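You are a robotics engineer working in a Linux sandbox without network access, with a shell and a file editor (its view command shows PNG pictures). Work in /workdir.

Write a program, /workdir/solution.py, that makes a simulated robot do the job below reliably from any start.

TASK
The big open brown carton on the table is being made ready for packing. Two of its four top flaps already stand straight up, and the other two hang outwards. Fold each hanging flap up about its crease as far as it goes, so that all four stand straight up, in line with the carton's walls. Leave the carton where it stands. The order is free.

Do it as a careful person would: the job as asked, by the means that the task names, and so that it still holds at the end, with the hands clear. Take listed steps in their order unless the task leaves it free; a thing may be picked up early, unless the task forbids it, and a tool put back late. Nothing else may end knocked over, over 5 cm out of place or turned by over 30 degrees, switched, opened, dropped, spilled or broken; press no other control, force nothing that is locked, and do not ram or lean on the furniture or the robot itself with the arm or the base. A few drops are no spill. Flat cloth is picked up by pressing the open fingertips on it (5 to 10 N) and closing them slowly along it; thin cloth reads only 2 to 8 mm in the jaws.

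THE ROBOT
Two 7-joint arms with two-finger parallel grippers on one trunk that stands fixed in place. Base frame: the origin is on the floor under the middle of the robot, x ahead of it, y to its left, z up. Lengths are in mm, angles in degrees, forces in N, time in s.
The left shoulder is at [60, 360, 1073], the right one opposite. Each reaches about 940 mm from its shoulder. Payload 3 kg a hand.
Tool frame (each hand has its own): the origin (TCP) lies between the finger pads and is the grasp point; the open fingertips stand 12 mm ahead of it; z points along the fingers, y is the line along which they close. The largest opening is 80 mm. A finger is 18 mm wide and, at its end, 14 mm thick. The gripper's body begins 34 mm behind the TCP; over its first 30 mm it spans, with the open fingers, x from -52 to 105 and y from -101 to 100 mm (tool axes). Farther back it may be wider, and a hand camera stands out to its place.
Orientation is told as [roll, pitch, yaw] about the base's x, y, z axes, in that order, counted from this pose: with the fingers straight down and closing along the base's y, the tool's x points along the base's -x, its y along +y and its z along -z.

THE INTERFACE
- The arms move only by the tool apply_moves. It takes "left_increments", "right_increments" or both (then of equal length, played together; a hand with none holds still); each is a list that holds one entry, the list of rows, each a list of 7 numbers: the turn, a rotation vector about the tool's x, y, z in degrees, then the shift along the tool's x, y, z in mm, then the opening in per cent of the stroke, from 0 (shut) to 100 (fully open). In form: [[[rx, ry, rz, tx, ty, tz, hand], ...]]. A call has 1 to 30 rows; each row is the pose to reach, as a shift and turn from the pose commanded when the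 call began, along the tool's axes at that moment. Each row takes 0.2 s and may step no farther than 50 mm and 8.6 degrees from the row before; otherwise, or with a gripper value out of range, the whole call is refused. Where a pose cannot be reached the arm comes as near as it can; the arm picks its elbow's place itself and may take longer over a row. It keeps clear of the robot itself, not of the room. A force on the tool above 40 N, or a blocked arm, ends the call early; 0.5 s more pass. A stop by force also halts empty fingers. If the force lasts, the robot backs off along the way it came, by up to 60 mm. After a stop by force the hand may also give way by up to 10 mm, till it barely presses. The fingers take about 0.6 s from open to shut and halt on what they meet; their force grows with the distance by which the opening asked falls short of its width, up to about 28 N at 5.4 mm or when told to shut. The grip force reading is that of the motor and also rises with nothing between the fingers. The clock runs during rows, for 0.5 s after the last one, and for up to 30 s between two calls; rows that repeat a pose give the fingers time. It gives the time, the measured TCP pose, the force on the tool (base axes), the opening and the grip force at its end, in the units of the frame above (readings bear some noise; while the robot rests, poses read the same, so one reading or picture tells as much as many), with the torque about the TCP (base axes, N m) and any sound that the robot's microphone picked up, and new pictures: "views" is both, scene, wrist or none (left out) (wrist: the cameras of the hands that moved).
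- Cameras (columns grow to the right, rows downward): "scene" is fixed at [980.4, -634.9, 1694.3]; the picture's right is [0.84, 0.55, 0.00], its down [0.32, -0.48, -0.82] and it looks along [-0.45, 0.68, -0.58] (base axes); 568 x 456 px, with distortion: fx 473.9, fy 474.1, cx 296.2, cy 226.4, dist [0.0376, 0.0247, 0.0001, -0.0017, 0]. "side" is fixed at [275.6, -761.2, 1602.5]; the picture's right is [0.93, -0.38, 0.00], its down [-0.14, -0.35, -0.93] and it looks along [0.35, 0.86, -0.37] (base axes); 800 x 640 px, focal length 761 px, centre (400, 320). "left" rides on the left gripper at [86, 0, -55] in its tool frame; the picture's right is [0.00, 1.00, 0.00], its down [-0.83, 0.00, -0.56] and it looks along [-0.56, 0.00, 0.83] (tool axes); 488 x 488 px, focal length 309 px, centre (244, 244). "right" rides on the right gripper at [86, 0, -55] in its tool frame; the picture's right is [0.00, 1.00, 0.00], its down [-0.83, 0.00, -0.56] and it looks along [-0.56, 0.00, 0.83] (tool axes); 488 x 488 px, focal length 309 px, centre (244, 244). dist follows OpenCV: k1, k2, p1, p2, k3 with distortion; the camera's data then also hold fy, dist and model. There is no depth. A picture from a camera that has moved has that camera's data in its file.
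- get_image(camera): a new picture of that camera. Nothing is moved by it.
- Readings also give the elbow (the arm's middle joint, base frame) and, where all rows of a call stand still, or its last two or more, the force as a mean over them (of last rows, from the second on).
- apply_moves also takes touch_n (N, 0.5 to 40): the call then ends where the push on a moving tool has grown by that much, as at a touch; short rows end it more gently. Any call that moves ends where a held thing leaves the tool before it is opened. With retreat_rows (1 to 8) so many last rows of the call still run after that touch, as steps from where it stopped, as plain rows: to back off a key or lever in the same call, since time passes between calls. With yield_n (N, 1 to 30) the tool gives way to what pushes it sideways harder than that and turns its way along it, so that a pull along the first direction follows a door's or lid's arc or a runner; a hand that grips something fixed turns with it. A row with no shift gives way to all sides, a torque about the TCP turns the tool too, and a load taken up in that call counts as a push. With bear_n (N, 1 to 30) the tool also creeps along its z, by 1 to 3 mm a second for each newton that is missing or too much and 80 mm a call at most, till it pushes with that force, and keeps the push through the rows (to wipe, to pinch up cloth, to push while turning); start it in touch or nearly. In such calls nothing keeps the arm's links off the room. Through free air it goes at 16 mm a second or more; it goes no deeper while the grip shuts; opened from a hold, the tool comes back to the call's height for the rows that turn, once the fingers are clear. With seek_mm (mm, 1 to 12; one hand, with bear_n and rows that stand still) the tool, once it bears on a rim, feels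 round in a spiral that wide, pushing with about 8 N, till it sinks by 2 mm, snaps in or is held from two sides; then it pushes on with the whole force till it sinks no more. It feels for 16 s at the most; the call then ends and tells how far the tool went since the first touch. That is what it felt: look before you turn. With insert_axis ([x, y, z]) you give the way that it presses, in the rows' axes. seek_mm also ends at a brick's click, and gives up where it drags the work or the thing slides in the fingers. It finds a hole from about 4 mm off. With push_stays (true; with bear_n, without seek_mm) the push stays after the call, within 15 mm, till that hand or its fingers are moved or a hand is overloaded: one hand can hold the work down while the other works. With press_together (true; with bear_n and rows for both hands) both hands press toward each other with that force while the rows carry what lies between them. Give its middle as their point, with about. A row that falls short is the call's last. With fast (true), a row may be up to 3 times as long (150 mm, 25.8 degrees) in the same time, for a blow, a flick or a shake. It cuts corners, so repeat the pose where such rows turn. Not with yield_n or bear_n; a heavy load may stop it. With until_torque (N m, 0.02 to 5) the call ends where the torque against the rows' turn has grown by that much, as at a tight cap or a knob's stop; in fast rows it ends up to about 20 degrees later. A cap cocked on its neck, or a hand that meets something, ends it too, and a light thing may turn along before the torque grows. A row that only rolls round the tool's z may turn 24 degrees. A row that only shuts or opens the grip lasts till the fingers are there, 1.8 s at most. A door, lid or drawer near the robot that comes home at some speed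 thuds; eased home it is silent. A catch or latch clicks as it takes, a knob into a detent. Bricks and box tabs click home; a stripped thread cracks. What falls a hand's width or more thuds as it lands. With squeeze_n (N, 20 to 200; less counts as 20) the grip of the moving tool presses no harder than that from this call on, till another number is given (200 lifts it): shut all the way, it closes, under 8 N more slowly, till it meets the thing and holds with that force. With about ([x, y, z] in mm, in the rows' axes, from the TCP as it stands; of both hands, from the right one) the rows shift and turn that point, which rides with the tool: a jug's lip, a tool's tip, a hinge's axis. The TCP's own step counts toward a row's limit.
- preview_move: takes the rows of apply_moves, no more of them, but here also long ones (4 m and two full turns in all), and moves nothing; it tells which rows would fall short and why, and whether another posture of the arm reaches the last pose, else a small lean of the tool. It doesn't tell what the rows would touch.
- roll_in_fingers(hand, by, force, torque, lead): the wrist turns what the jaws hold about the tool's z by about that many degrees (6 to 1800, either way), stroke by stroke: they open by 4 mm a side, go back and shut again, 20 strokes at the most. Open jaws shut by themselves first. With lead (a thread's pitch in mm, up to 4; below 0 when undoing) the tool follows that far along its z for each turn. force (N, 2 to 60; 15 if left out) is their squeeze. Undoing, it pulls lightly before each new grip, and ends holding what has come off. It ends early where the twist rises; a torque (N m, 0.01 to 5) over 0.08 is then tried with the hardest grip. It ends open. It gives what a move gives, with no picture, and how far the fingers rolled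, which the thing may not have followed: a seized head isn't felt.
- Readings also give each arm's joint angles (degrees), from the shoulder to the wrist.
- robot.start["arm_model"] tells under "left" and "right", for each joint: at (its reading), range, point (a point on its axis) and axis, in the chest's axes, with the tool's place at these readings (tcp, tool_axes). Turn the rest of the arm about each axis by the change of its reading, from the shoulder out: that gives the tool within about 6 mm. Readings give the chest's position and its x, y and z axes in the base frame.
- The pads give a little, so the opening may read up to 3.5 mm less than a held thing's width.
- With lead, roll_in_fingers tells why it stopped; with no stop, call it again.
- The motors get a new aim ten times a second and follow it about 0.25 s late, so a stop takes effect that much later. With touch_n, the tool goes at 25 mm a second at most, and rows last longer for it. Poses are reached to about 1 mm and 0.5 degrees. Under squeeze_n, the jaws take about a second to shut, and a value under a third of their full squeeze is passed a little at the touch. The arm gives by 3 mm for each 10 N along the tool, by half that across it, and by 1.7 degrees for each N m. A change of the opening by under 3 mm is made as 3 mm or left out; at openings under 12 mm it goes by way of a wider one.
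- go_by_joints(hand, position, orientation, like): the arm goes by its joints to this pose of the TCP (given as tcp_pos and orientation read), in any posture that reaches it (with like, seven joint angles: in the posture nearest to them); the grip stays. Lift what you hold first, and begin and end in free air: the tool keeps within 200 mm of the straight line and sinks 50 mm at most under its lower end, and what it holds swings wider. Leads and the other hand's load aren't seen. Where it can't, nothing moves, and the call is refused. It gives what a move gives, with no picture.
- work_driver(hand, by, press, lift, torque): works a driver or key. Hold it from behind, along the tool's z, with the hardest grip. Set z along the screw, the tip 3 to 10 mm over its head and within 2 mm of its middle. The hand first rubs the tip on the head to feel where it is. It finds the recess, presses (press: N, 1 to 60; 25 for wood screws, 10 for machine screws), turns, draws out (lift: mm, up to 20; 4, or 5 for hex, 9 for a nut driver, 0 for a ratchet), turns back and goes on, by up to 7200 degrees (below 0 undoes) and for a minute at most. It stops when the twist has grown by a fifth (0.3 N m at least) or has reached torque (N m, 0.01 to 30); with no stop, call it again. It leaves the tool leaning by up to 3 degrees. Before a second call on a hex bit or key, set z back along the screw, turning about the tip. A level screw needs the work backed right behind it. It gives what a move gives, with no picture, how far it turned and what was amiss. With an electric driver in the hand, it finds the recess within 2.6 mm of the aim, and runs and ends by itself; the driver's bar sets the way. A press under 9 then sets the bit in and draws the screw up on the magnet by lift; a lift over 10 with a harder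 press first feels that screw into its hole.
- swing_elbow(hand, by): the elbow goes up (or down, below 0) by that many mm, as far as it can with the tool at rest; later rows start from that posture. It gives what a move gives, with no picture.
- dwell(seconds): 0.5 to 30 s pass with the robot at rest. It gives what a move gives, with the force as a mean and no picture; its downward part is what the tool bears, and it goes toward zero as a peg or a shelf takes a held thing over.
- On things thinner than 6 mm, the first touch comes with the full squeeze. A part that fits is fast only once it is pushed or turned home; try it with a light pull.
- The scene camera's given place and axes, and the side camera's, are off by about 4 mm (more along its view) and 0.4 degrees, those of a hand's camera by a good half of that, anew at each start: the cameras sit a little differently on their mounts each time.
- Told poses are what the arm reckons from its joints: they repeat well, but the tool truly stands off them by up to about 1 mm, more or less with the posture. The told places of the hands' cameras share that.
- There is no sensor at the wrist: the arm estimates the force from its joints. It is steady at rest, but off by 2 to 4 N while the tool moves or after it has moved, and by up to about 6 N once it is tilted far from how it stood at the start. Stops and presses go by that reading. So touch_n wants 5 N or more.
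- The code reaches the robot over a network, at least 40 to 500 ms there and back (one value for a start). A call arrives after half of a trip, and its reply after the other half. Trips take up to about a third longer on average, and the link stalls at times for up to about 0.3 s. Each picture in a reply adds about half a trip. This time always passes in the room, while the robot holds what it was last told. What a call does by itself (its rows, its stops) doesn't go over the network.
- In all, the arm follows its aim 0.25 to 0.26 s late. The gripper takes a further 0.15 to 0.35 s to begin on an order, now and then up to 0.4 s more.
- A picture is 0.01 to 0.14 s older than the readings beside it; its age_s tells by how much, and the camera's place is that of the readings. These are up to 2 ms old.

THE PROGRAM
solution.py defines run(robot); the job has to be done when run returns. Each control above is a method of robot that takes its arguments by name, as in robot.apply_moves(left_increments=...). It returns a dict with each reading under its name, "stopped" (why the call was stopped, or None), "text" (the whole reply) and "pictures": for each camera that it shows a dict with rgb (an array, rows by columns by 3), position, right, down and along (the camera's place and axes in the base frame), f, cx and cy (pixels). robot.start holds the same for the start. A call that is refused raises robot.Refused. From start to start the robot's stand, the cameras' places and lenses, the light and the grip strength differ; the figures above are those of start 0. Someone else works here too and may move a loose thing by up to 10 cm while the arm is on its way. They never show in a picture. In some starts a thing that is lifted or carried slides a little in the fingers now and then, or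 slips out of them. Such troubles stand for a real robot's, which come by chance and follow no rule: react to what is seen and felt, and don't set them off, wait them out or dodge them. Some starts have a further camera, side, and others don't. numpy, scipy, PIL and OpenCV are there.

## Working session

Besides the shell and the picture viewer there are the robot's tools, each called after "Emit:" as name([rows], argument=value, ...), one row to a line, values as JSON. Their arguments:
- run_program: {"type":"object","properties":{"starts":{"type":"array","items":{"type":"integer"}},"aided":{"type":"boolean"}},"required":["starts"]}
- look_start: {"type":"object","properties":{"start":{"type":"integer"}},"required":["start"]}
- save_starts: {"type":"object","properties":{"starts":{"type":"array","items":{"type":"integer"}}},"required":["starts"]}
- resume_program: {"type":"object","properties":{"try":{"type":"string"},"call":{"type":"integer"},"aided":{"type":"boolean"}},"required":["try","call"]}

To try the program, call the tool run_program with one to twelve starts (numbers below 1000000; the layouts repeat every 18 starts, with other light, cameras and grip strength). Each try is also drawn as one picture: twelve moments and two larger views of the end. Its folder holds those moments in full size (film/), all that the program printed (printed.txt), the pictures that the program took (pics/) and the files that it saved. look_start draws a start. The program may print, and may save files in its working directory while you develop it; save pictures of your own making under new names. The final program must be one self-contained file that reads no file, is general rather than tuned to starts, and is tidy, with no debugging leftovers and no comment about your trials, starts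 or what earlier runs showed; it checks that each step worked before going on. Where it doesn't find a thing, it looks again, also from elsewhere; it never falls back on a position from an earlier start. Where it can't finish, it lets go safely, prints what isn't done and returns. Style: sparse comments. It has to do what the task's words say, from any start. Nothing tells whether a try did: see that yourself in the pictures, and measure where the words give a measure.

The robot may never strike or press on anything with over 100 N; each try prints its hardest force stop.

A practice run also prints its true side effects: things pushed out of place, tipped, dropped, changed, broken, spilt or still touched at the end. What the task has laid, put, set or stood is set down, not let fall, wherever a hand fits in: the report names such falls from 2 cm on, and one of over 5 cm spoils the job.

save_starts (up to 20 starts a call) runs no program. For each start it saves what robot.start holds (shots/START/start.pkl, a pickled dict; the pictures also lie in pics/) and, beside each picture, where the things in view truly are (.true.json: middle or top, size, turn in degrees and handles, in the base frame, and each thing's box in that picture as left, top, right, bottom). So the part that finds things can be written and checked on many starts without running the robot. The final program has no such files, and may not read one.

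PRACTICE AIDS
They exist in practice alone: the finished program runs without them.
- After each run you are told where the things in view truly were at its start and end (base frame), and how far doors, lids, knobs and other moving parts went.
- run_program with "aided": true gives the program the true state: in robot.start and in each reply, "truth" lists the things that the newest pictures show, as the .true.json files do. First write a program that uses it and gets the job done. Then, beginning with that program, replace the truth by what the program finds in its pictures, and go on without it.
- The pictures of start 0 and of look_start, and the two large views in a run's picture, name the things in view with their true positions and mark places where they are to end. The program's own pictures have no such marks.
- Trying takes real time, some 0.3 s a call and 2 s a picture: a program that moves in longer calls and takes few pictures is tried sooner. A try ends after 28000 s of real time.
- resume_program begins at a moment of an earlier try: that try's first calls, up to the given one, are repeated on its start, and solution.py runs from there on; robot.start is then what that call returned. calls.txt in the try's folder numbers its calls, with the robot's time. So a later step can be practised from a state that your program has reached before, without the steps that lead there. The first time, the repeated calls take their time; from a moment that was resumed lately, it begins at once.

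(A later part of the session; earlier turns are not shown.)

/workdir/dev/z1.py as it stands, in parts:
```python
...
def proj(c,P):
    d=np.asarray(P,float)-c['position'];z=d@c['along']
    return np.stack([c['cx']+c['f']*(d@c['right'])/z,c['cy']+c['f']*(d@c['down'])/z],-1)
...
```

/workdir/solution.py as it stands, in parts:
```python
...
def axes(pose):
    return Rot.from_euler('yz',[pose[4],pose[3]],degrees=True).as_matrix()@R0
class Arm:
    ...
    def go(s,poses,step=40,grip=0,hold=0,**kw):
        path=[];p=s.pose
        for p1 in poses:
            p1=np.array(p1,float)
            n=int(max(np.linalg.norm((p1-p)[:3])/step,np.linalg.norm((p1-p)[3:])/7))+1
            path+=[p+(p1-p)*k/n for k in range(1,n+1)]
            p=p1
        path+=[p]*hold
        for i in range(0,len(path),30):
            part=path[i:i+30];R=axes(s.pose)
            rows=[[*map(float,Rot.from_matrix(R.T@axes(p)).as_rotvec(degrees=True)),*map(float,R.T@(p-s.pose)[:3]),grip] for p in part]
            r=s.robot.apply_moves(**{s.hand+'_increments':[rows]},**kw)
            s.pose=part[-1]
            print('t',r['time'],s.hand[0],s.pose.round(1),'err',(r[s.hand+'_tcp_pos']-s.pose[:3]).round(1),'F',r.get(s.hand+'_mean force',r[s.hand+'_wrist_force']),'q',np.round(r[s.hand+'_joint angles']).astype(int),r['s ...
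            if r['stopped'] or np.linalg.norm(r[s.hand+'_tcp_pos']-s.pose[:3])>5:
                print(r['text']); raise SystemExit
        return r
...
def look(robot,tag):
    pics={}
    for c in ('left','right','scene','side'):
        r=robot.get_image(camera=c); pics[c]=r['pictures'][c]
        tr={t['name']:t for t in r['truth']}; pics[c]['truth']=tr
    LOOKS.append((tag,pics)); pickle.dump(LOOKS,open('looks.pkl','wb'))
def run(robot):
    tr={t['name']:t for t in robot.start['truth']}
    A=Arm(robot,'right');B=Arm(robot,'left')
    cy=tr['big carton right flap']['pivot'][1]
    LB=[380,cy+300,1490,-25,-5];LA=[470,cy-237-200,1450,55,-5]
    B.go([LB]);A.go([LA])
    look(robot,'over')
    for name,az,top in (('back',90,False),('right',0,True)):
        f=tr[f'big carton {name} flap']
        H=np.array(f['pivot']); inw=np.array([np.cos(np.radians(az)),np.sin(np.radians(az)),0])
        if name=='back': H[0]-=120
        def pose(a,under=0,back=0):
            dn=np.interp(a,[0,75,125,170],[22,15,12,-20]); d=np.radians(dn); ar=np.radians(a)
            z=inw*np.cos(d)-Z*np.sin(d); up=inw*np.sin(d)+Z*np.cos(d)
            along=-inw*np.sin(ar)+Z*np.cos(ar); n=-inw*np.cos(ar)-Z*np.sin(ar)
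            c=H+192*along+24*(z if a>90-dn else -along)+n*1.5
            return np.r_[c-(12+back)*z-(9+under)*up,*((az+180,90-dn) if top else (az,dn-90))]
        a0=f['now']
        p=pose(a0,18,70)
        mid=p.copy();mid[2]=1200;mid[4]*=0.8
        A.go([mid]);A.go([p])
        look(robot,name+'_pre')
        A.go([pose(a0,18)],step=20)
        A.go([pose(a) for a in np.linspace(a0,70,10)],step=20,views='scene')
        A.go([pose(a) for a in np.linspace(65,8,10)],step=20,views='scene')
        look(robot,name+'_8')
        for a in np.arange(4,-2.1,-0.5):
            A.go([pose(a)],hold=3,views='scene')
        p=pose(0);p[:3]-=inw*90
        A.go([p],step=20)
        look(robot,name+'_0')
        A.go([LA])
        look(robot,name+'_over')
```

View /workdir/runs/004_start0/film.png

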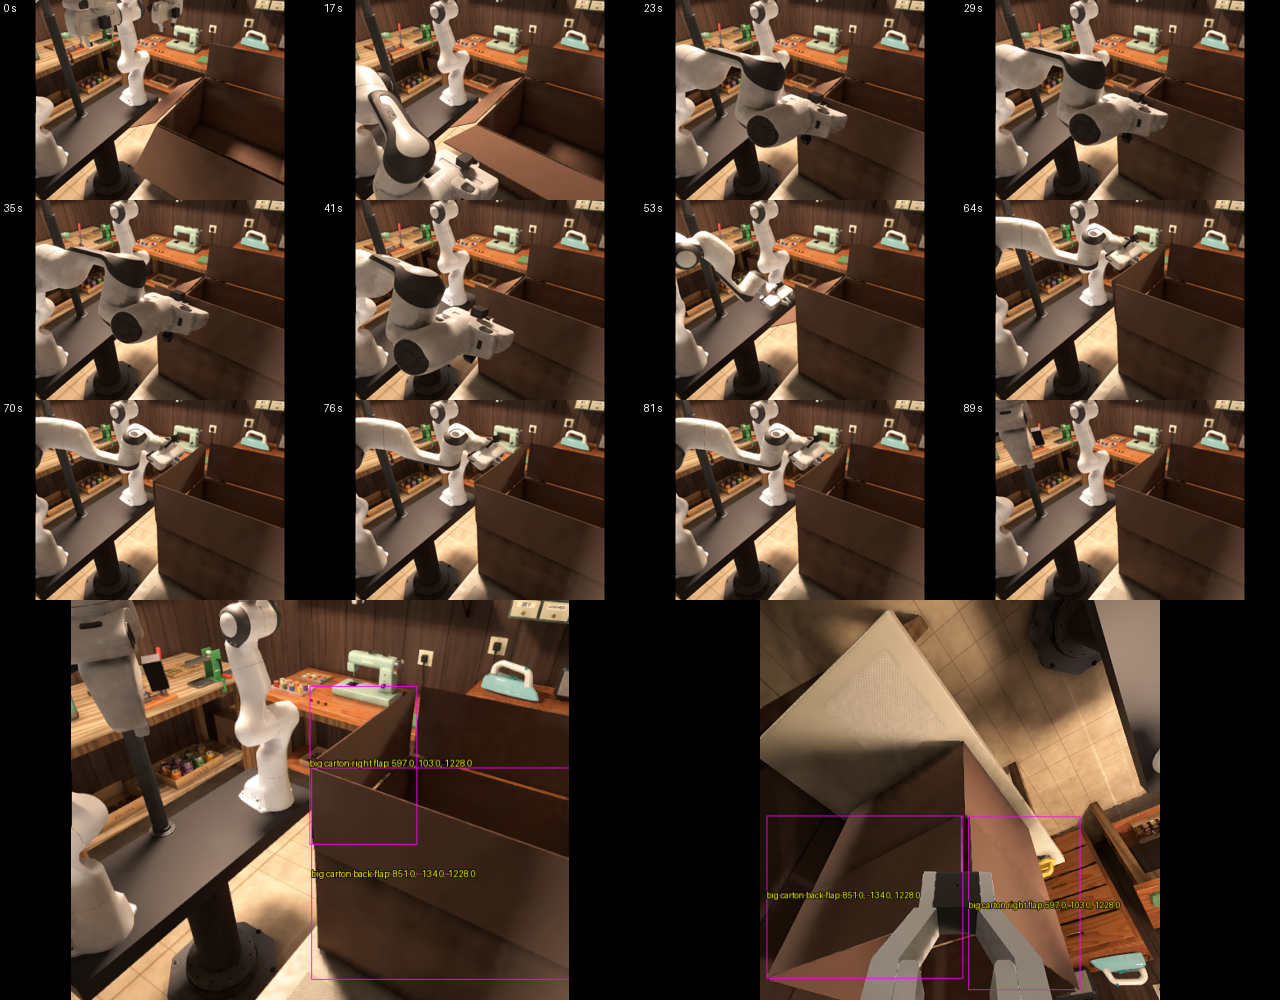

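```bash
cd /workdir; cat > dev/z2.py <<'E'
import pickle, numpy as np, cv2,sys
L=pickle.load(open('runs/004_start0/looks.pkl','rb'))
D=dict(L)
sel=[('over','left'),('over','right'),('back_8','left'),('right_pre','left'),('right_8','left'),('right_over','left'),('back_over','right'),('right_pre','right')]
ims=[]
for t,c in sel:
    im=(255*(D[t][c]['rgb'][:,:,::-1]/255.)**0.75).astype(np.uint8).copy();cv2.putText(im,t+' '+c,(5,20),0,0.7,(0,255,0),2);ims.append(im)
cv2.imwrite('dev/v.png',np.vstack([np.hstack(ims[:4]),np.hstack(ims[4:])]))
E
python3 dev/z2.py
```

```text
(no output)
```

View /workdir/dev/v.png

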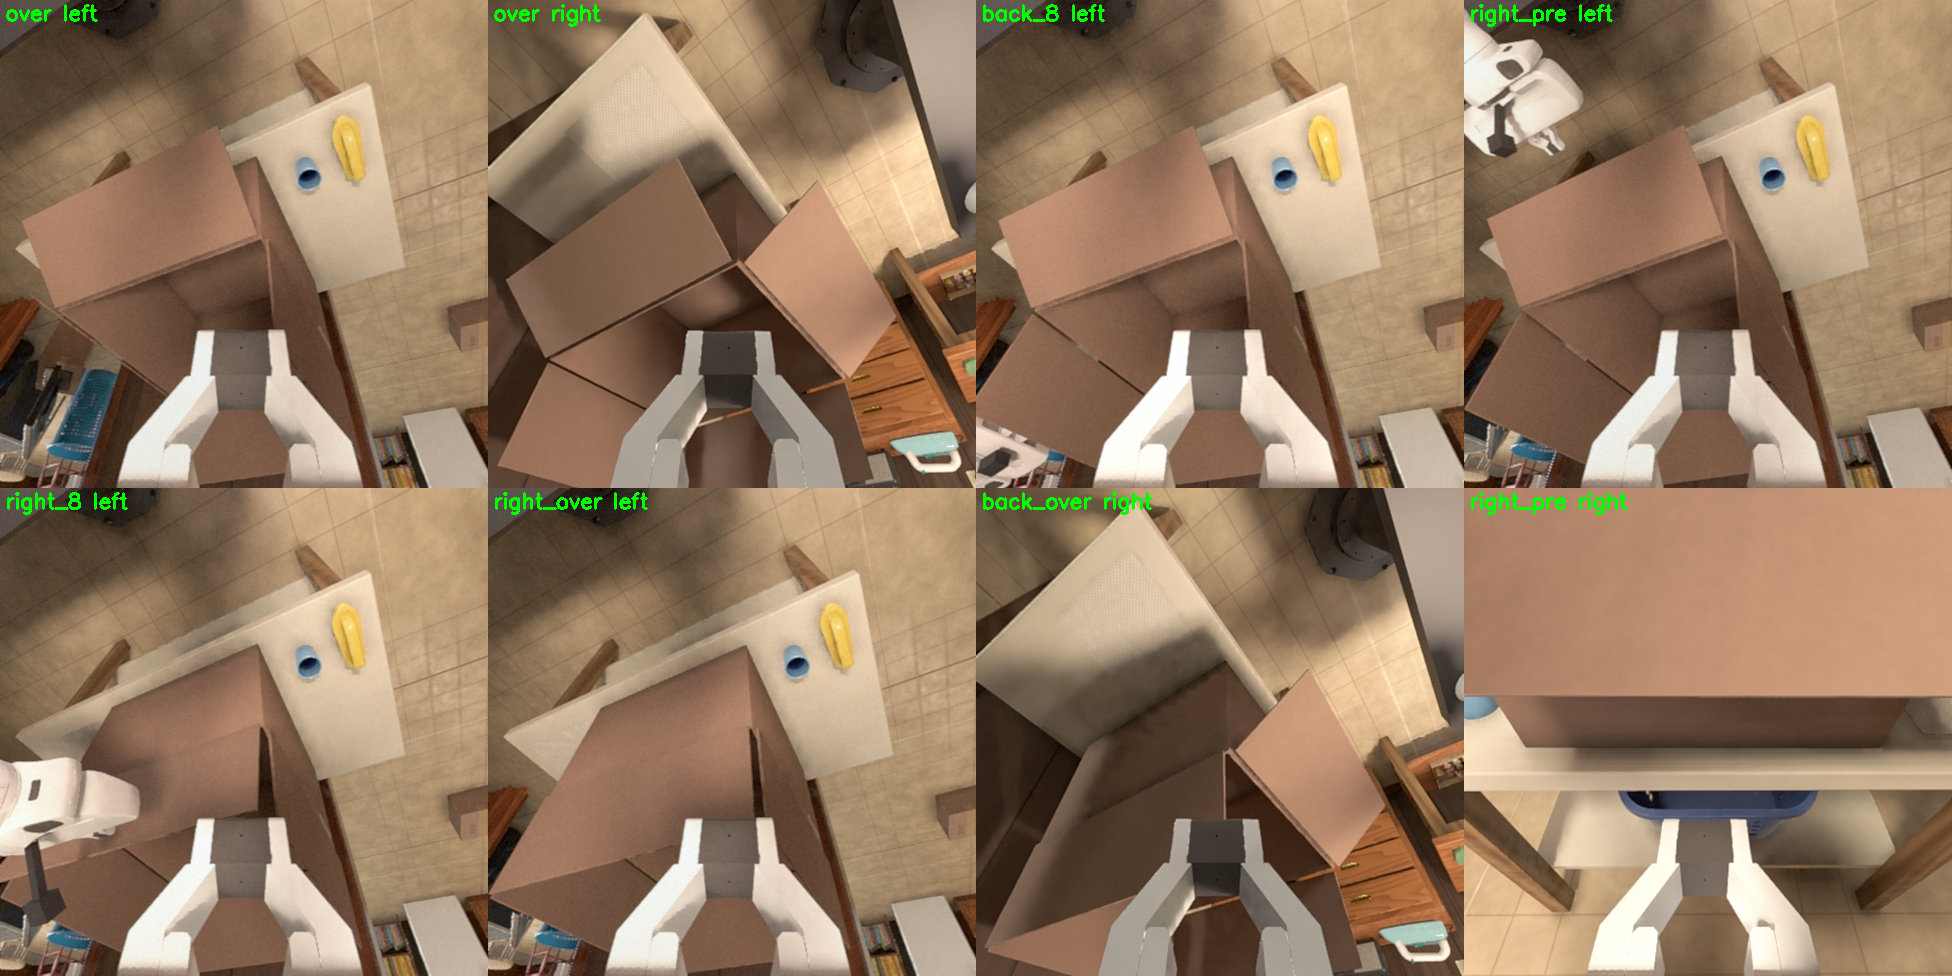

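```bash
cd /workdir; python3 - <<'E'
s=open('solution.py').read()
s=s.replace("LB=[380,cy+300,1490,-25,-5];LA=[470,cy-237-200,1450,55,-5]","LB=[380,330,1530,-20,-18];LA=[450,cy-237-190,1470,48,-18]")
s=s.replace("B.go([LB]);A.go([LA])\n    look(robot,'over')","B.go([LB],grip=100);A.go([[450,-330,1480,45,-18]],grip=100)\n    look(robot,'over')\n    A.go([LA],grip=100)")
s=s.replace("A.go([LA])","A.go([LA],grip=100)")
s=s.replace("""        for a in np.arange(4,-2.1,-0.5):
            A.go([pose(a)],hold=3,views='scene')
""","""        A.go([pose(2)]);A.go([pose(-0.6)])
""")
s=s.replace(",views='scene'","")
s=s.replace("        look(robot,name+'_0')\n","")
s=s.replace("            print('t',","            if 0: print('t',")
open('solution.py','w').write(s)
open('dev/rec.py','w').write(s)
E
```

```text
(no output)
```

Emit:
run_program(starts=[2,3,4,7,9,13], aided=true)

```text
start 2: the program ran to its end; ended at 61 s after 49 calls; force stops 0; side effects: none; picture: runs/005_start2/film.png
truly, at the start (base frame, mm): big carton right flap middle [513.0, 150.0, 1076.0], turned to 125.3 degrees (shut 0.0, open 172.0); big carton back flap middle [850.0, -167.0, 1076.0], turned to 125.3 degrees (shut 0.0, open 172.0)
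truly, at the end (base frame, mm): big carton right flap middle [595.0, 151.0, 1228.0], turned to -0.0 degrees (shut 0.0, open 172.0); big carton back flap middle [851.0, -86.0, 1228.0], turned to -0.0 degrees (shut 0.0, open 172.0)
truly, parts that move: big carton right flap turns from 0 (shut) to 172 (open) degrees: 125.3 at the start, -0 to 125.5 on the way, -0 at the end; big carton back flap turns from 0 (shut) to 172 (open) degrees: 125.3 at the start, -0 to 125.3 on the way, -0 at the end; big carton front flap turns from 0 (shut) to 172 (open) degrees: -0 at the start, -0 to -0 on the way, -0 at the end

start 3: the program ran to its end; ended at 66 s after 49 calls; force stops 0; side effects: none; picture: runs/005_start3/film.png
truly, at the start (base frame, mm): big carton right flap middle [513.0, 100.0, 1076.0], turned to 125.3 degrees (shut 0.0, open 172.0); big carton back flap middle [850.0, -217.0, 1076.0], turned to 125.3 degrees (shut 0.0, open 172.0)
truly, at the end (base frame, mm): big carton right flap middle [594.0, 101.0, 1228.0], turned to -0.0 degrees (shut 0.0, open 172.0); big carton back flap middle [850.0, -136.0, 1228.0], turned to -0.0 degrees (shut 0.0, open 172.0)
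truly, parts that move: big carton right flap turns from 0 (shut) to 172 (open) degrees: 125.3 at the start, -0 to 125.5 on the way, -0 at the end; big carton back flap turns from 0 (shut) to 172 (open) degrees: 125.3 at the start, -0 to 125.3 on the way, -0 at the end; big carton front flap turns from 0 (shut) to 172 (open) degrees: -0 at the start, -0 to -0 on the way, -0 at the end

start 4: the program ran to its end; ended at 55 s after 49 calls; force stops 0; side effects: none; picture: runs/005_start4/film.png
truly, at the start (base frame, mm): big carton right flap middle [513.0, 200.0, 1076.0], turned to 125.3 degrees (shut 0.0, open 172.0); big carton back flap middle [850.0, -117.0, 1076.0], turned to 125.3 degrees (shut 0.0, open 172.0)
truly, at the end (base frame, mm): big carton right flap middle [595.0, 200.0, 1228.0], turned to -0.0 degrees (shut 0.0, open 172.0); big carton back flap middle [850.0, -36.0, 1228.0], turned to -0.0 degrees (shut 0.0, open 172.0)
truly, parts that move: big carton right flap turns from 0 (shut) to 172 (open) degrees: 125.3 at the start, -0 to 125.5 on the way, -0 at the end; big carton back flap turns from 0 (shut) to 172 (open) degrees: 125.3 at the start, -0 to 125.3 on the way, -0 at the end; big carton front flap turns from 0 (shut) to 172 (open) degrees: -0 at the start, -0 to -0 on the way, -0 at the end

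start 7: the program ran to its end; ended at 56 s after 49 calls; force stops 0; side effects: none; picture: runs/005_start7/film.png
truly, at the start (base frame, mm): big carton right flap middle [513.0, 200.0, 1076.0], turned to 125.3 degrees (shut 0.0, open 172.0); big carton back flap middle [850.0, -117.0, 1076.0], turned to 125.3 degrees (shut 0.0, open 172.0)
truly, at the end (base frame, mm): big carton right flap middle [594.0, 201.0, 1228.0], turned to -0.0 degrees (shut 0.0, open 172.0); big carton back flap middle [850.0, -36.0, 1228.0], turned to -0.0 degrees (shut 0.0, open 172.0)
truly, parts that move: big carton right flap turns from 0 (shut) to 172 (open) degrees: 125.3 at the start, -0 to 125.5 on the way, -0 at the end; big carton back flap turns from 0 (shut) to 172 (open) degrees: 125.3 at the start, -0 to 125.3 on the way, -0 at the end; big carton front flap turns from 0 (shut) to 172 (open) degrees: -0 at the start, -0 to -0 on the way, -0 at the end

start 9: the program ran to its end; ended at 65 s after 49 calls; force stops 0; side effects: none; picture: runs/005_start9/film.png
truly, at the start (base frame, mm): big carton right flap middle [513.0, 100.0, 1076.0], turned to 125.3 degrees (shut 0.0, open 172.0); big carton back flap middle [850.0, -217.0, 1076.0], turned to 125.3 degrees (shut 0.0, open 172.0)
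truly, at the end (base frame, mm): big carton right flap middle [594.0, 101.0, 1228.0], turned to -0.0 degrees (shut 0.0, open 172.0); big carton back flap middle [850.0, -135.0, 1228.0], turned to -0.0 degrees (shut 0.0, open 172.0)
truly, parts that move: big carton right flap turns from 0 (shut) to 172 (open) degrees: 125.3 at the start, -0 to 125.5 on the way, -0 at the end; big carton back flap turns from 0 (shut) to 172 (open) degrees: 125.3 at the start, -0 to 125.3 on the way, -0 at the end; big carton front flap turns from 0 (shut) to 172 (open) degrees: -0 at the start, -0 to -0 on the way, -0 at the end

start 13: the program ran to its end; ended at 61 s after 49 calls; force stops 0; side effects: none; picture: runs/005_start13/film.png
truly, at the start (base frame, mm): big carton right flap middle [513.0, 150.0, 1076.0], turned to 125.3 degrees (shut 0.0, open 172.0); big carton back flap middle [850.0, -167.0, 1076.0], turned to 125.3 degrees (shut 0.0, open 172.0)
truly, at the end (base frame, mm): big carton right flap middle [595.0, 150.0, 1228.0], turned to -0.0 degrees (shut 0.0, open 172.0); big carton back flap middle [850.0, -86.0, 1228.0], turned to -0.0 degrees (shut 0.0, open 172.0)
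truly, parts that move: big carton right flap turns from 0 (shut) to 172 (open) degrees: 125.3 at the start, -0 to 125.5 on the way, -0 at the end; big carton back flap turns from 0 (shut) to 172 (open) degrees: 125.3 at the start, -0 to 125.3 on the way, -0 at the end; big carton front flap turns from 0 (shut) to 172 (open) degrees: -0 at the start, -0 to -0 on the way, -0 at the end
```

```bash
cd /workdir; cat > dev/z2.py <<'E'
import pickle, numpy as np, cv2,sys
L=pickle.load(open('runs/005_start3/looks.pkl','rb'))
D=dict(L)
sel=[('over','left'),('over','right'),('back_8','left'),('back_over','right'),('right_8','left'),('right_over','left'),('right_over','right'),('back_pre','left')]
ims=[]
for t,c in sel:
    im=(255*(D[t][c]['rgb'][:,:,::-1]/255.)**0.75).astype(np.uint8).copy();cv2.putText(im,t+' '+c,(5,20),0,0.7,(0,255,0),2);ims.append(im)
cv2.imwrite('dev/v.png',np.vstack([np.hstack(ims[:4]),np.hstack(ims[4:])]))
E
python3 dev/z2.py
```

```text
(no output)
```

View /workdir/dev/v.png

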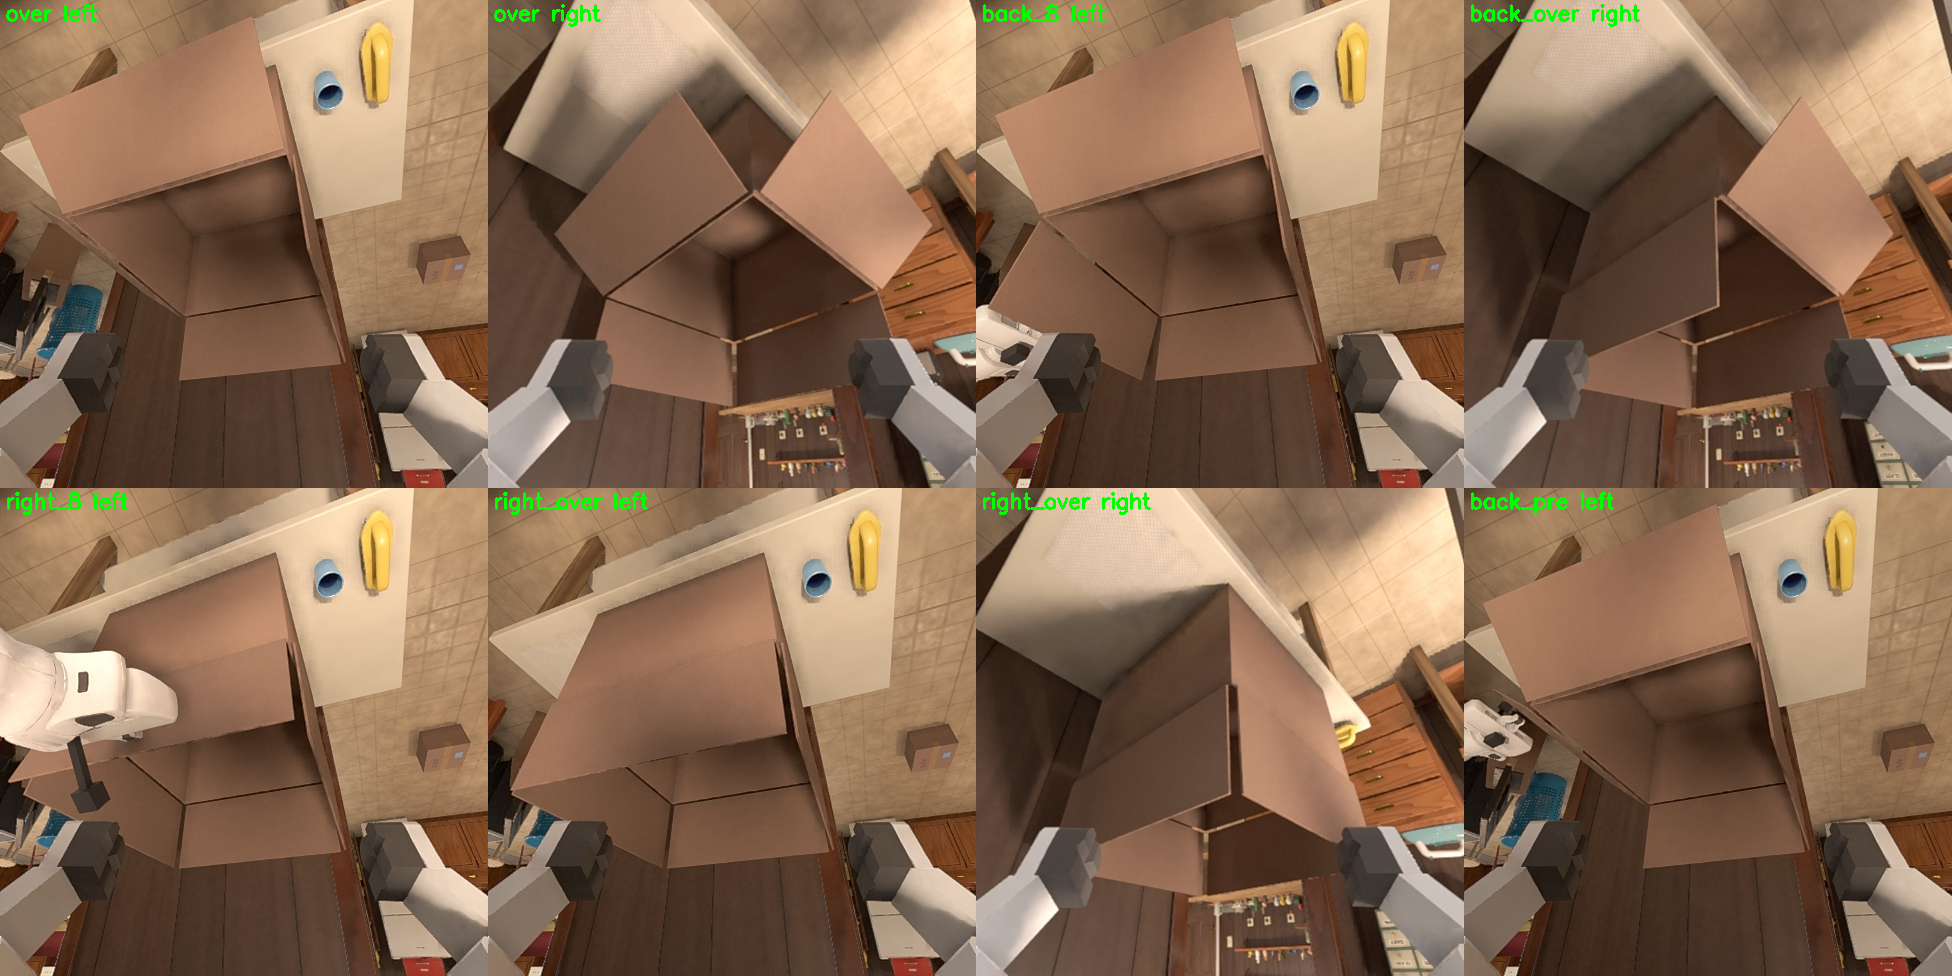

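```bash
cd /workdir; cat > dev/see.py <<'E'
import itertools

import cv2
import numpy as np
from scipy.ndimage import maximum_filter1d
from scipy.spatial.transform import Rotation

UP = np.array([0.0, 0.0, 1.0])

# A carton is one vector: the rectangle of its creases, its flaps (angles from upright) and its walls.
X, Y, YAW, RIM, HALF_X, HALF_Y, FLAP, SLOT, HEIGHT, INSET = range(10)
ANGLES = slice(10, 14)
NEAR, RIGHT, FAR, LEFT = range(4)
SIDE_NAMES = ("near", "right", "far", "left")

ROOM_LOW, ROOM_HIGH = np.array([200.0, -700.0, 750.0]), np.array([1500.0, 700.0, 1400.0])
SLANTS = 18
CHANCE = 0.3


def heading(degrees):
    radians = np.radians(degrees)
    return np.stack([np.cos(radians), np.sin(radians), np.zeros_like(radians)], -1)


def unit(vectors):
    return vectors / np.maximum(np.linalg.norm(vectors, axis=-1, keepdims=True), 1e-9)


def creases(carton):
    """Middle, outward direction, lengthwise direction and half length of the four creases."""
    outward = heading(carton[YAW] + 180.0 + 90.0 * np.arange(4))
    middle = carton[[X, Y, RIM]] + outward * carton[[HALF_X, HALF_Y] * 2, None]
    return middle, outward, np.roll(outward, -1, 0), carton[[HALF_Y, HALF_X] * 2]


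def panels(carton):
    """The four flaps and the four walls, each as a corner on its crease and two sides."""
    middle, outward, along, half = creases(carton)
    angle = np.radians(carton[ANGLES])[:, None]
    flap_half = along * (half - carton[SLOT])[:, None]
    wall_half = along * (half - carton[INSET])[:, None]
    corner = np.vstack([middle - flap_half, middle - outward * carton[INSET] - wall_half])
    across = np.vstack([carton[FLAP] * (outward * np.sin(angle) + UP * np.cos(angle)),
                        np.tile(-UP * carton[HEIGHT], (4, 1))])
    return corner, 2 * np.vstack([flap_half, wall_half]), across


def outline(carton):
    """Points along the carton's edges, their directions, and the panel of each."""
    corner, length, across = (part[:, None] for part in panels(carton))
    long, short = np.linspace(0.03, 0.97, 20)[:, None], np.linspace(0.1, 0.95, 8)[:, None]
    points = np.concatenate([corner + across + long * length, corner + short * across,
                             corner + length + short * across, corner + long * length], 1)
    directions = np.concatenate([length.repeat(20, 1), across.repeat(16, 1), length.repeat(20, 1)], 1)
    panel, place = np.indices(points.shape[:2])
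    used = (panel < 4) | (place < 28)
    return points[used], unit(directions[used]), panel[used], place[used] >= 36


class View:
    """One picture with its camera and the straight edges in it."""

    def __init__(self, name, picture):
        self.name, self.on_hand = name, name in ("left", "right")
        self.position = np.array(picture["position"], float)
        self.axes = np.array([picture["right"], picture["down"], picture["along"]], float)
        self.focal = np.array([picture["f"], picture.get("fy", picture["f"])], float)
        self.centre = np.array([picture["cx"], picture["cy"]], float) - 0.5
        rgb = np.asarray(picture["rgb"], np.uint8)
        self.size = np.array(rgb.shape[1::-1])
        if picture.get("dist") is not None:
            matrix = np.vstack([np.column_stack([np.diag(self.focal), self.centre]), UP])
            maps = cv2.initUndistortRectifyMap(matrix, np.array(picture["dist"], float), None, matrix,
                                               rgb.shape[1::-1], cv2.CV_32FC1)
            rgb = cv2.remap(rgb, *maps, cv2.INTER_LINEAR, borderMode=cv2.BORDER_REPLICATE)
        self.tone = np.log(cv2.GaussianBlur(rgb.astype(np.float32), (0, 0), 0.6) + 20.0)
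        self.segments = self._segments()
        self.gaps = self._gaps()

    def _segments(self):
        grey = self.tone.mean(2)
        redness = cv2.GaussianBlur(self.tone[..., 0] - self.tone[..., 1], (0, 0), 1.0)
        found = [np.zeros((0, 1, 4))]
        for layer in ((grey - np.log(20.0)) * 97.0, 80.0 + redness * 300.0):
            lines = cv2.createLineSegmentDetector(quant=1.0).detect(np.clip(layer, 0, 255).astype(np.uint8))[0]
            if lines is not None:
                found.append(lines)
        segments = np.concatenate(found).reshape(-1, 2, 2)
        return segments[np.linalg.norm(segments[:, 1] - segments[:, 0], axis=1) > 14]

    def _gaps(self):
        """For each slant, every pixel's distance from the nearest edge of that slant."""
        slant = self._slant(self.segments[:, 1] - self.segments[:, 0])
        gaps = []
        for index in range(SLANTS):
            canvas = np.full(self.size[::-1], 255, np.uint8)
            alike = np.abs((slant - index + SLANTS / 2) % SLANTS - SLANTS / 2) < 0.9
            cv2.polylines(canvas, list(np.round(self.segments[alike]).astype(np.int32)), False, 0)
            gaps.append(np.minimum(cv2.distanceTransform(canvas, cv2.DIST_L2, 3), 500.0))
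        return np.array(gaps)

    @staticmethod
    def _slant(steps):
        return np.arctan2(steps[..., 1], steps[..., 0]) / np.pi * SLANTS

    def project(self, points, mount=None):
        local = (points - self.position) @ self.axes.T
        if mount is not None:
            local = (local - mount[:3]) @ Rotation.from_rotvec(mount[3:], degrees=True).as_matrix()
        depth = np.maximum(local[..., 2], 1.0)
        return self.centre + self.focal * local[..., :2] / depth[..., None], depth

    def rays(self, pixels):
        return (pixels - self.centre) / self.focal @ self.axes[:2] + self.axes[2]

    def shows(self, pixels):
        inside = ((pixels > 3) & (pixels < self.size - 4)).all(-1)
        if self.on_hand:
            slope = (pixels - self.centre) / self.focal
            inside &= (slope[..., 1] < 0.25) | (np.abs(slope[..., 0]) < 0.32)
        return inside

    def unhidden(self, carton, points):
        """Which points no panel of the carton covers."""
        corner, length, across = panels(carton)
        sight = self.position - points
        normal = unit(np.cross(length, across))
        ahead = (corner * normal).sum(1) - points @ normal.T
        closing = sight @ normal.T
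        share = ahead / np.where(np.abs(closing) < 1e-6, 1e-6, closing)
        hit = points[:, None] + share[..., None] * sight[:, None] - corner
        covered = (share > 0) & (share < 1) & (np.abs(ahead) > 1.0)
        for side in (length, across):
            part = (hit * side).sum(-1) / (side * side).sum(-1)
            covered &= (part > -0.01) & (part < 1.01)
        return ~covered.any(1)

    def support(self, points, directions, slack):
        """From 0 to 1, how nearly an edge runs through each point in its direction; nan out of view."""
        pixels, depth = self.project(points)
        slant = np.round(self._slant(self.project(points + directions)[0] - pixels)).astype(int) % SLANTS
        spot = np.clip(np.round(pixels), 0, self.size - 1).astype(int)
        gap = self.gaps[slant, spot[..., 1], spot[..., 0]] * depth / self.focal[0]
        value = np.exp(-0.5 * (gap / (slack + (0.0 if self.on_hand else 4.0))) ** 2)
        return np.where(self.shows(pixels), value, np.nan)

    def edge_offsets(self, pixels, normals, reach):
        """How far along its normal each pixel lies from the likeliest edge; nan where there is none."""
        steps = np.arange(-reach - 1.0, reach + 1.1, 0.5)
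        line = pixels[:, None] + steps[:, None] * normals[:, None]
        tangents = (normals[:, ::-1] * [1, -1])[:, None]
        profile = np.mean([cv2.remap(self.tone, (line + shift * tangents).astype(np.float32), None,
                                     cv2.INTER_LINEAR, borderMode=cv2.BORDER_REPLICATE)
                           for shift in (-3.0, -1.5, 0.0, 1.5, 3.0)], 0)
        slope = np.linalg.norm(profile[:, 2:] - profile[:, :-2], axis=-1)
        before, peak, after = slope[:, :-2], slope[:, 1:-1], slope[:, 2:]
        offset = steps[2:-2] + 0.25 * (after - before) / np.maximum(2 * peak - before - after, 1e-6)
        merit = (peak > np.maximum(before, after)) * (peak > 0.03) * np.sqrt(peak) * np.exp(-2 * (offset / reach) ** 2)
        best = np.arange(len(pixels)), merit.argmax(1)
        return np.where(merit[best] > 0, offset[best], np.nan)


def evidence(views, carton, slack):
    """Per outline point and view: the support it gets, or nan where it cannot be seen."""
    points, directions, _, _ = outline(carton)
    return np.array([np.where(view.unhidden(carton, points), view.support(points, directions, slack), np.nan)
                     for view in views])


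def score(views, carton, slack=5.0):
    return np.nansum(evidence(views, carton, slack) - CHANCE)


def agreed(views, points, directions):
    """The support that at least two views give."""
    return np.sort([np.nan_to_num(view.support(points, directions, 6.0)) for view in views], 0)[-2]


def level_edges(views, count=14):
    """Heights and headings of the longest level edges on which the views agree."""
    heights = np.arange(ROOM_LOW[2], ROOM_HIGH[2], 4.0)
    found = []
    for view in views:
        if not view.on_hand:
            continue
        others = [other for other in views if other is not view]
        for segment in view.segments[np.linalg.norm(np.diff(view.segments, axis=1)[:, 0], axis=1) > 45]:
            rays = view.rays(segment)
            if rays[:, 2].max() > -0.1:
                continue
            ends = view.position + rays * ((heights - view.position[2])[:, None] / rays[:, 2])[..., None]
            span = ends[:, 1] - ends[:, 0]
            points = ends[:, :1] + np.linspace(0, 1, 12)[:, None] * span[:, None]
            seen = sum(np.nan_to_num(other.support(points, unit(span)[:, None], 5.0)) * (1.0 if other.on_hand else 0.5)
                       for other in others).mean(1)
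            merit = seen * ((ends >= ROOM_LOW - 1) & (ends <= ROOM_HIGH + 1)).all((1, 2))
            best = merit.argmax()
            yaw = (np.degrees(np.arctan2(span[best, 1], span[best, 0])) + 45.0) % 90.0 - 45.0
            found.append((merit[best] * np.linalg.norm(span[best]), heights[best], yaw))
    levels = []
    for _, height, yaw in sorted(found, reverse=True):
        if all(abs(height - other) > 6.0 or abs(yaw - turn) > 1.5 for other, turn in levels):
            levels.append((height, yaw))
    return levels[:count]


def rims(views, height, yaw, count=3, cell=5.0):
    """The best supported rectangles at this height and heading, as cartons without flaps."""
    ticks = np.arange(-650.0, 651.0, cell)
    ahead, aside = heading(yaw), heading(yaw + 90.0)
    origin = np.r_[(ROOM_LOW + ROOM_HIGH)[:2] / 2, height]
    grid = origin + ticks[:, None, None] * ahead + ticks[None, :, None] * aside
    sums, pairs = [], []
    for lines in (agreed(views, grid, aside), agreed(views, grid, ahead).T):
        total = (lines ** 2).sum(1)
        peaks = np.flatnonzero(total == maximum_filter1d(total, 5))
        peaks = np.sort(peaks[np.argsort(-total[peaks])[:8]])
        pairs.append([(i, j) for i, j in itertools.combinations(peaks, 2) if (j - i) * cell > 200.0])
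        sums.append(np.cumsum(lines - CHANCE, 1))
    found = []
    for (i, j), (m, n) in itertools.product(*pairs):
        merit = (sums[0][[i, j], n] - sums[0][[i, j], m]).sum() + (sums[1][[m, n], j] - sums[1][[m, n], i]).sum()
        x, y, _ = (grid[i, m] + grid[j, n]) / 2
        found.append((merit, [x, y, yaw, height, (j - i) * cell / 2, (n - m) * cell / 2, 0, 8, 0, 3, 0, 0, 0, 0]))
    return sorted(found, reverse=True)[:count]


def flap_support(views, carton, side, angles, widths, slack=6.0):
    """Summed support for one flap's outline, by angle and width."""
    middle, outward, along, half = (part[side] for part in creases(carton))
    radians = np.radians(angles)[:, None, None, None]
    radial = outward * np.sin(radians) + UP * np.cos(radians)
    across = radial * np.asarray(widths)[:, None, None]
    half_edge = along * (half - carton[SLOT])
    short = np.linspace(0.15, 0.95, 8)[:, None]
    edges = [(middle + across + np.linspace(-0.95, 0.95, 16)[:, None] * half_edge, along),
             (middle + half_edge + short * across, radial), (middle - half_edge + short * across, radial)]
    return sum(np.nansum(view.support(points, direction, slack) - CHANCE, -1)
               for view in views for points, direction in edges)


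def complete(views, carton):
    """Add the flaps and walls that best suit a rim."""
    carton = np.array(carton, float)
    angles, widths = np.arange(0.0, 166.0, 2.5), np.arange(80.0, 321.0, 6.0)
    support = np.array([flap_support(views, carton, side, angles, widths) for side in range(4)])
    width = support.max(1).sum(0).argmax()
    carton[FLAP], carton[ANGLES] = widths[width], angles[support[:, :, width].argmax(1)]
    options = np.tile(carton, (90, 1))
    options[:, HEIGHT] = np.linspace(120.0, 650.0, 90)
    return max(options, key=lambda option: score(views, option))


def refine(views, carton, spread, mounts, mount_spread=1.0):
    """Fit the carton's outline, and small errors in the cameras' mounts, to the edges in the views."""
    prior = np.concatenate([carton] + [mounts.get(view.name, np.zeros(6)) for view in views])
    spread = np.concatenate([spread] + [mount_spread * np.repeat([1.5, 0.2] if view.on_hand else [4.0, 0.4], 3)
                                        for view in views])
    state = prior.copy()

    def pixels_of(state):
        points = outline(state[:14])[0]
        return np.array([view.project(points, mount)[0] for view, mount in zip(views, state[14:].reshape(-1, 6))])

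    for reach in (9.0, 9.0, 7.0, 6.0, 5.0, 4.0, 3.0, 3.0, 3.0):
        points, directions, _, on_crease = outline(state[:14])
        pixels = pixels_of(state)
        normals, offsets = np.zeros_like(pixels), np.zeros(pixels.shape[:2])
        for index, view in enumerate(views):
            normals[index] = unit(view.project(points + directions)[0] - view.project(points)[0])[:, ::-1] * [1, -1]
            seen = view.shows(pixels[index]) & view.unhidden(state[:14], points)
            offsets[index] = np.where(seen, view.edge_offsets(pixels[index], normals[index], reach), np.nan)
        trust = np.isfinite(offsets) / np.where(on_crease, 3.0, 1.5) ** 2
        offsets = np.nan_to_num(offsets)
        weights = (trust / (1 + (offsets / (0.35 * reach)) ** 2)).ravel()
        jacobian = np.array([((pixels_of(state + nudge) - pixels) * normals).sum(-1).ravel() / 0.01
                             for nudge in 0.01 * np.eye(len(state))])
        information = jacobian * weights @ jacobian.T + np.diag(spread ** -2.0)
        state += np.linalg.solve(information, jacobian @ (weights * offsets.ravel()) + (prior - state) / spread ** 2)
    return state[:14], {view.name: mount for view, mount in zip(views, state[14:].reshape(-1, 6))}


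def find_carton(views):
    found = sorted((rim for level in level_edges(views) for rim in rims(views, *level)), reverse=True)
    cartons = sorted((complete(views, rim) for _, rim in found[:6]), key=lambda carton: -score(views, carton))
    spread = np.array([30, 30, 5, 30, 30, 30, 30, 10, 30, 5, 10, 10, 10, 10], float)
    fits = [refine(views, carton, spread, {}) for carton in cartons[:3]]
    return max(fits, key=lambda fit: score(views, fit[0], 3.0))
E
cat > dev/t1.py <<'E'
import pickle,glob,time,sys
sys.path.insert(0,'dev')
from see import *
np.set_printoptions(precision=1,suppress=True,linewidth=200)
def truth(pics):
    tr={}
    for p in pics.values(): tr.update(p['truth'])
    return tr
def errs(c,tr):
    m,o,a,h=creases(c)
    return np.r_[m[0]-tr['big carton right flap']['pivot'],c[10]-tr['big carton right flap']['now'],m[1]-tr['big carton back flap']['pivot'],c[11]-tr['big carton back flap']['now'],c[12:14]]
if __name__=='__main__':
  for f in sorted(glob.glob('runs/005*/looks.pkl')):
    pics=dict(pickle.load(open(f,'rb')))['over']
    for cams in (['left','right','scene','side'],['left','right','scene'],['left','right']):
        t=time.time()
        views=[View(n,pics[n]) for n in cams]
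        c,m=find_carton(views)
        print(f[9:-10],len(cams),round(time.time()-t,1),c[2:10],'err',errs(c,truth(pics)),np.nanmean(evidence(views,c,4.),1)*100)
E
python3 dev/t1.py
```

```text
start13 4 6.4 [   0.  1131.6  257.2  236.5  190.9   12.   147.7    4.7] err [ 0.9 -0.6  0.6  0.1  1.3  0.1  0.6 -0.4 -0.6 -1.1] [64.7 60.4 75.5 74.6]
start13 3 4.7 [   0.  1132.3  257.1  236.3  190.6   11.9  134.9    4.8] err [ 0.8 -0.9  1.3  0.2  1.  -0.2  1.3 -0.5 -0.2 -1. ] [67.7 61.4 75.7]
start13 2 3.1 [  -0.  1132.5  250.4  230.6  193.6    6.2  131.8    1. ] err [ 7.7  0.4  1.5 -2.2  1.   6.7  1.5 -2.3  1.3  0.1] [68.7 53.7]
start2 4 6.9 [  -0.2 1130.9  256.9  237.   193.6   10.3  332.2    7.3] err [ 4.2 -1.  -0.1 -0.6  3.4 -1.8 -0.1 -0.5 -1.7 -4.7] [69.5 78.2 90.8 81.1]
start2 3 6.1 [  -0.1 1129.7  251.7  232.4  194.6    6.2  131.7    0.7] err [ 8.4 -0.1 -1.3 -2.4  2.6  3.9 -1.3 -2.3  1.3  0.2] [69.5 63.8 74.2]
start2 2 3.8 [  -0.2 1131.3  253.9  234.2  193.8    8.4  134.2    2.4] err [ 6.3 -0.4  0.3 -1.6  2.5  1.7  0.3 -1.6 -0.2 -0.4] [68.5 63.8]
start3 4 6.6 [  -0.3 1133.   257.3  241.5  191.4   12.7  122.1    8.9] err [-2.2  5.5  2.  -0.5 -3.  -0.1  2.  -0.1 -0.7 -0.6] [69.  54.9 69.1 70.8]
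start3 3 4.5 [  -0.  1131.3  257.6  238.4  191.3   12.   156.     8.5] err [-3.1 -1.5  0.3 -0.3 -2.6 -3.   0.3 -0.6 -0.7 -1.3] [73.4 69.5 61.6]
start3 2 3.2 [   0.  1133.2  258.1  237.8  191.4   12.   159.8    6.8] err [-3.6 -2.1  2.2  0.5 -2.4 -2.8  2.2 -0.7 -1.1 -1. ] [76.1 67.4]
start4 4 6.2 [  -0.  1134.   252.9  234.   193.2    9.5  130.3   10.2] err [ 0.1 -0.4  3.  -1.5 -4.   2.6  3.  -0.9 -0.6 -0.6] [66.6 62.9 73.7 82.2]
start4 3 5.5 [   0.  1133.8  254.8  234.9  193.9    9.8  133.4   10.4] err [ 0.6  0.3  2.8 -1.1 -1.5  2.4  2.8 -0.6 -1.9 -0.8] [66.6 62.8 75.8]
start4 2 3.6 [   0.  1136.5  250.8  231.4  199.9    6.   134.8    6.5] err [  3.6  -0.    5.5  -0.2  -2.4   5.7   5.5  -0.5 121.3  -0.4] [63.2 62.2]
start7 4 5.9 [  -0.2 1133.4  254.   234.9  193.1    9.2  343.4    5.6] err [ 4.5 -0.2  2.4 -2.1  0.9  1.1  2.4 -0.5  0.5 -0.4] [75.4 64.2 84.7 94.9]
start7 3 4.7 [  -0.1 1133.6  255.2  235.   193.4    9.4  133.9    4.6] err [ 4.3 -1.3  2.6 -2.1  2.2  0.4  2.6 -0.7 -1.3 -0.6] [72.  61.3 61.3]
start7 2 3.3 [   0.1 1137.2  252.1  233.5  199.     8.   126.    -6.4] err [  7.1  -1.    6.2  -0.9   2.7   3.1   6.2  -0.6 117.5  -1.2] [72.4 62.4]
start9 4 5.9 [  -0.1 1131.9  253.9  236.2  194.5    6.9  137.7    3.6] err [ 3.9  4.5  0.9 -1.9  0.4  4.7  0.9 -1.7 -1.6 -1.8] [69.3 51.9 65.8 75.8]
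start9 3 4.5 [  -0.  1131.9  255.9  236.8  190.8   11.3  134.1    6.7] err [-3.6 -1.2  0.9 -0.3 -4.8 -1.1  0.9 -0.9 -0.7 -0.8] [57.5 57.7 72.6]
start9 2 3.5 [  -0.3 1135.   251.7  234.9  192.9    8.1  152.2   -3. ] err [  3.5  -0.9   4.   -2.3  -2.9   0.1   4.   -0.7 121.2   0.3] [65.6 55.6]
```

```bash
cd /workdir; cat > dev/z3.py <<'E'
import pickle,sys
sys.path.insert(0,'dev')
from see import *
D=dict(pickle.load(open('runs/005_start2/looks.pkl','rb')))
c=np.array([850,150,0,1131,257,237,191,12,340,6,125.3,125.3,0,0.])
ims=[]
for tag,cam,P in [('over','right',(593,-87,1131)),('over','right',(1107,-87,1131)),('over','right',(1107,387,1131)),('over','left',(593,387,1131)),('over','side',(593,-87,1131)),('over','side',(1107,387,1131)),('right_over','right',(593,-87,1180)),('right_over','left',(593,387,1180))]:
    cc=c.copy()
    if tag!='over': cc[10:12]=0;cc[:2]+=1
    v=View(cam,D[tag][cam]);k=6;h=40
    u=np.round(v.project(np.array(P,float))[0]).astype(int)
    im=cv2.getRectSubPix(np.ascontiguousarray(D[tag][cam]['rgb'][:,:,::-1]),(2*h+1,2*h+1),tuple(map(float,u)))
    im=cv2.resize((255*(im/255.)**0.6).astype(np.uint8),None,fx=k,fy=k,interpolation=cv2.INTER_CUBIC)
    pts=outline(cc)[0];pts=pts[v.unhidden(cc,pts)]
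    for p in v.project(pts)[0]:
        cv2.circle(im,tuple(np.round((p-u+h+0.5)*k-0.5).astype(int)),2,(0,255,0),-1)
    ims.append(im)
cv2.imwrite('dev/v.png',np.vstack([np.hstack(ims[:4]),np.hstack(ims[4:])]))
E
python3 dev/z3.py
```

```text
(no output)
```

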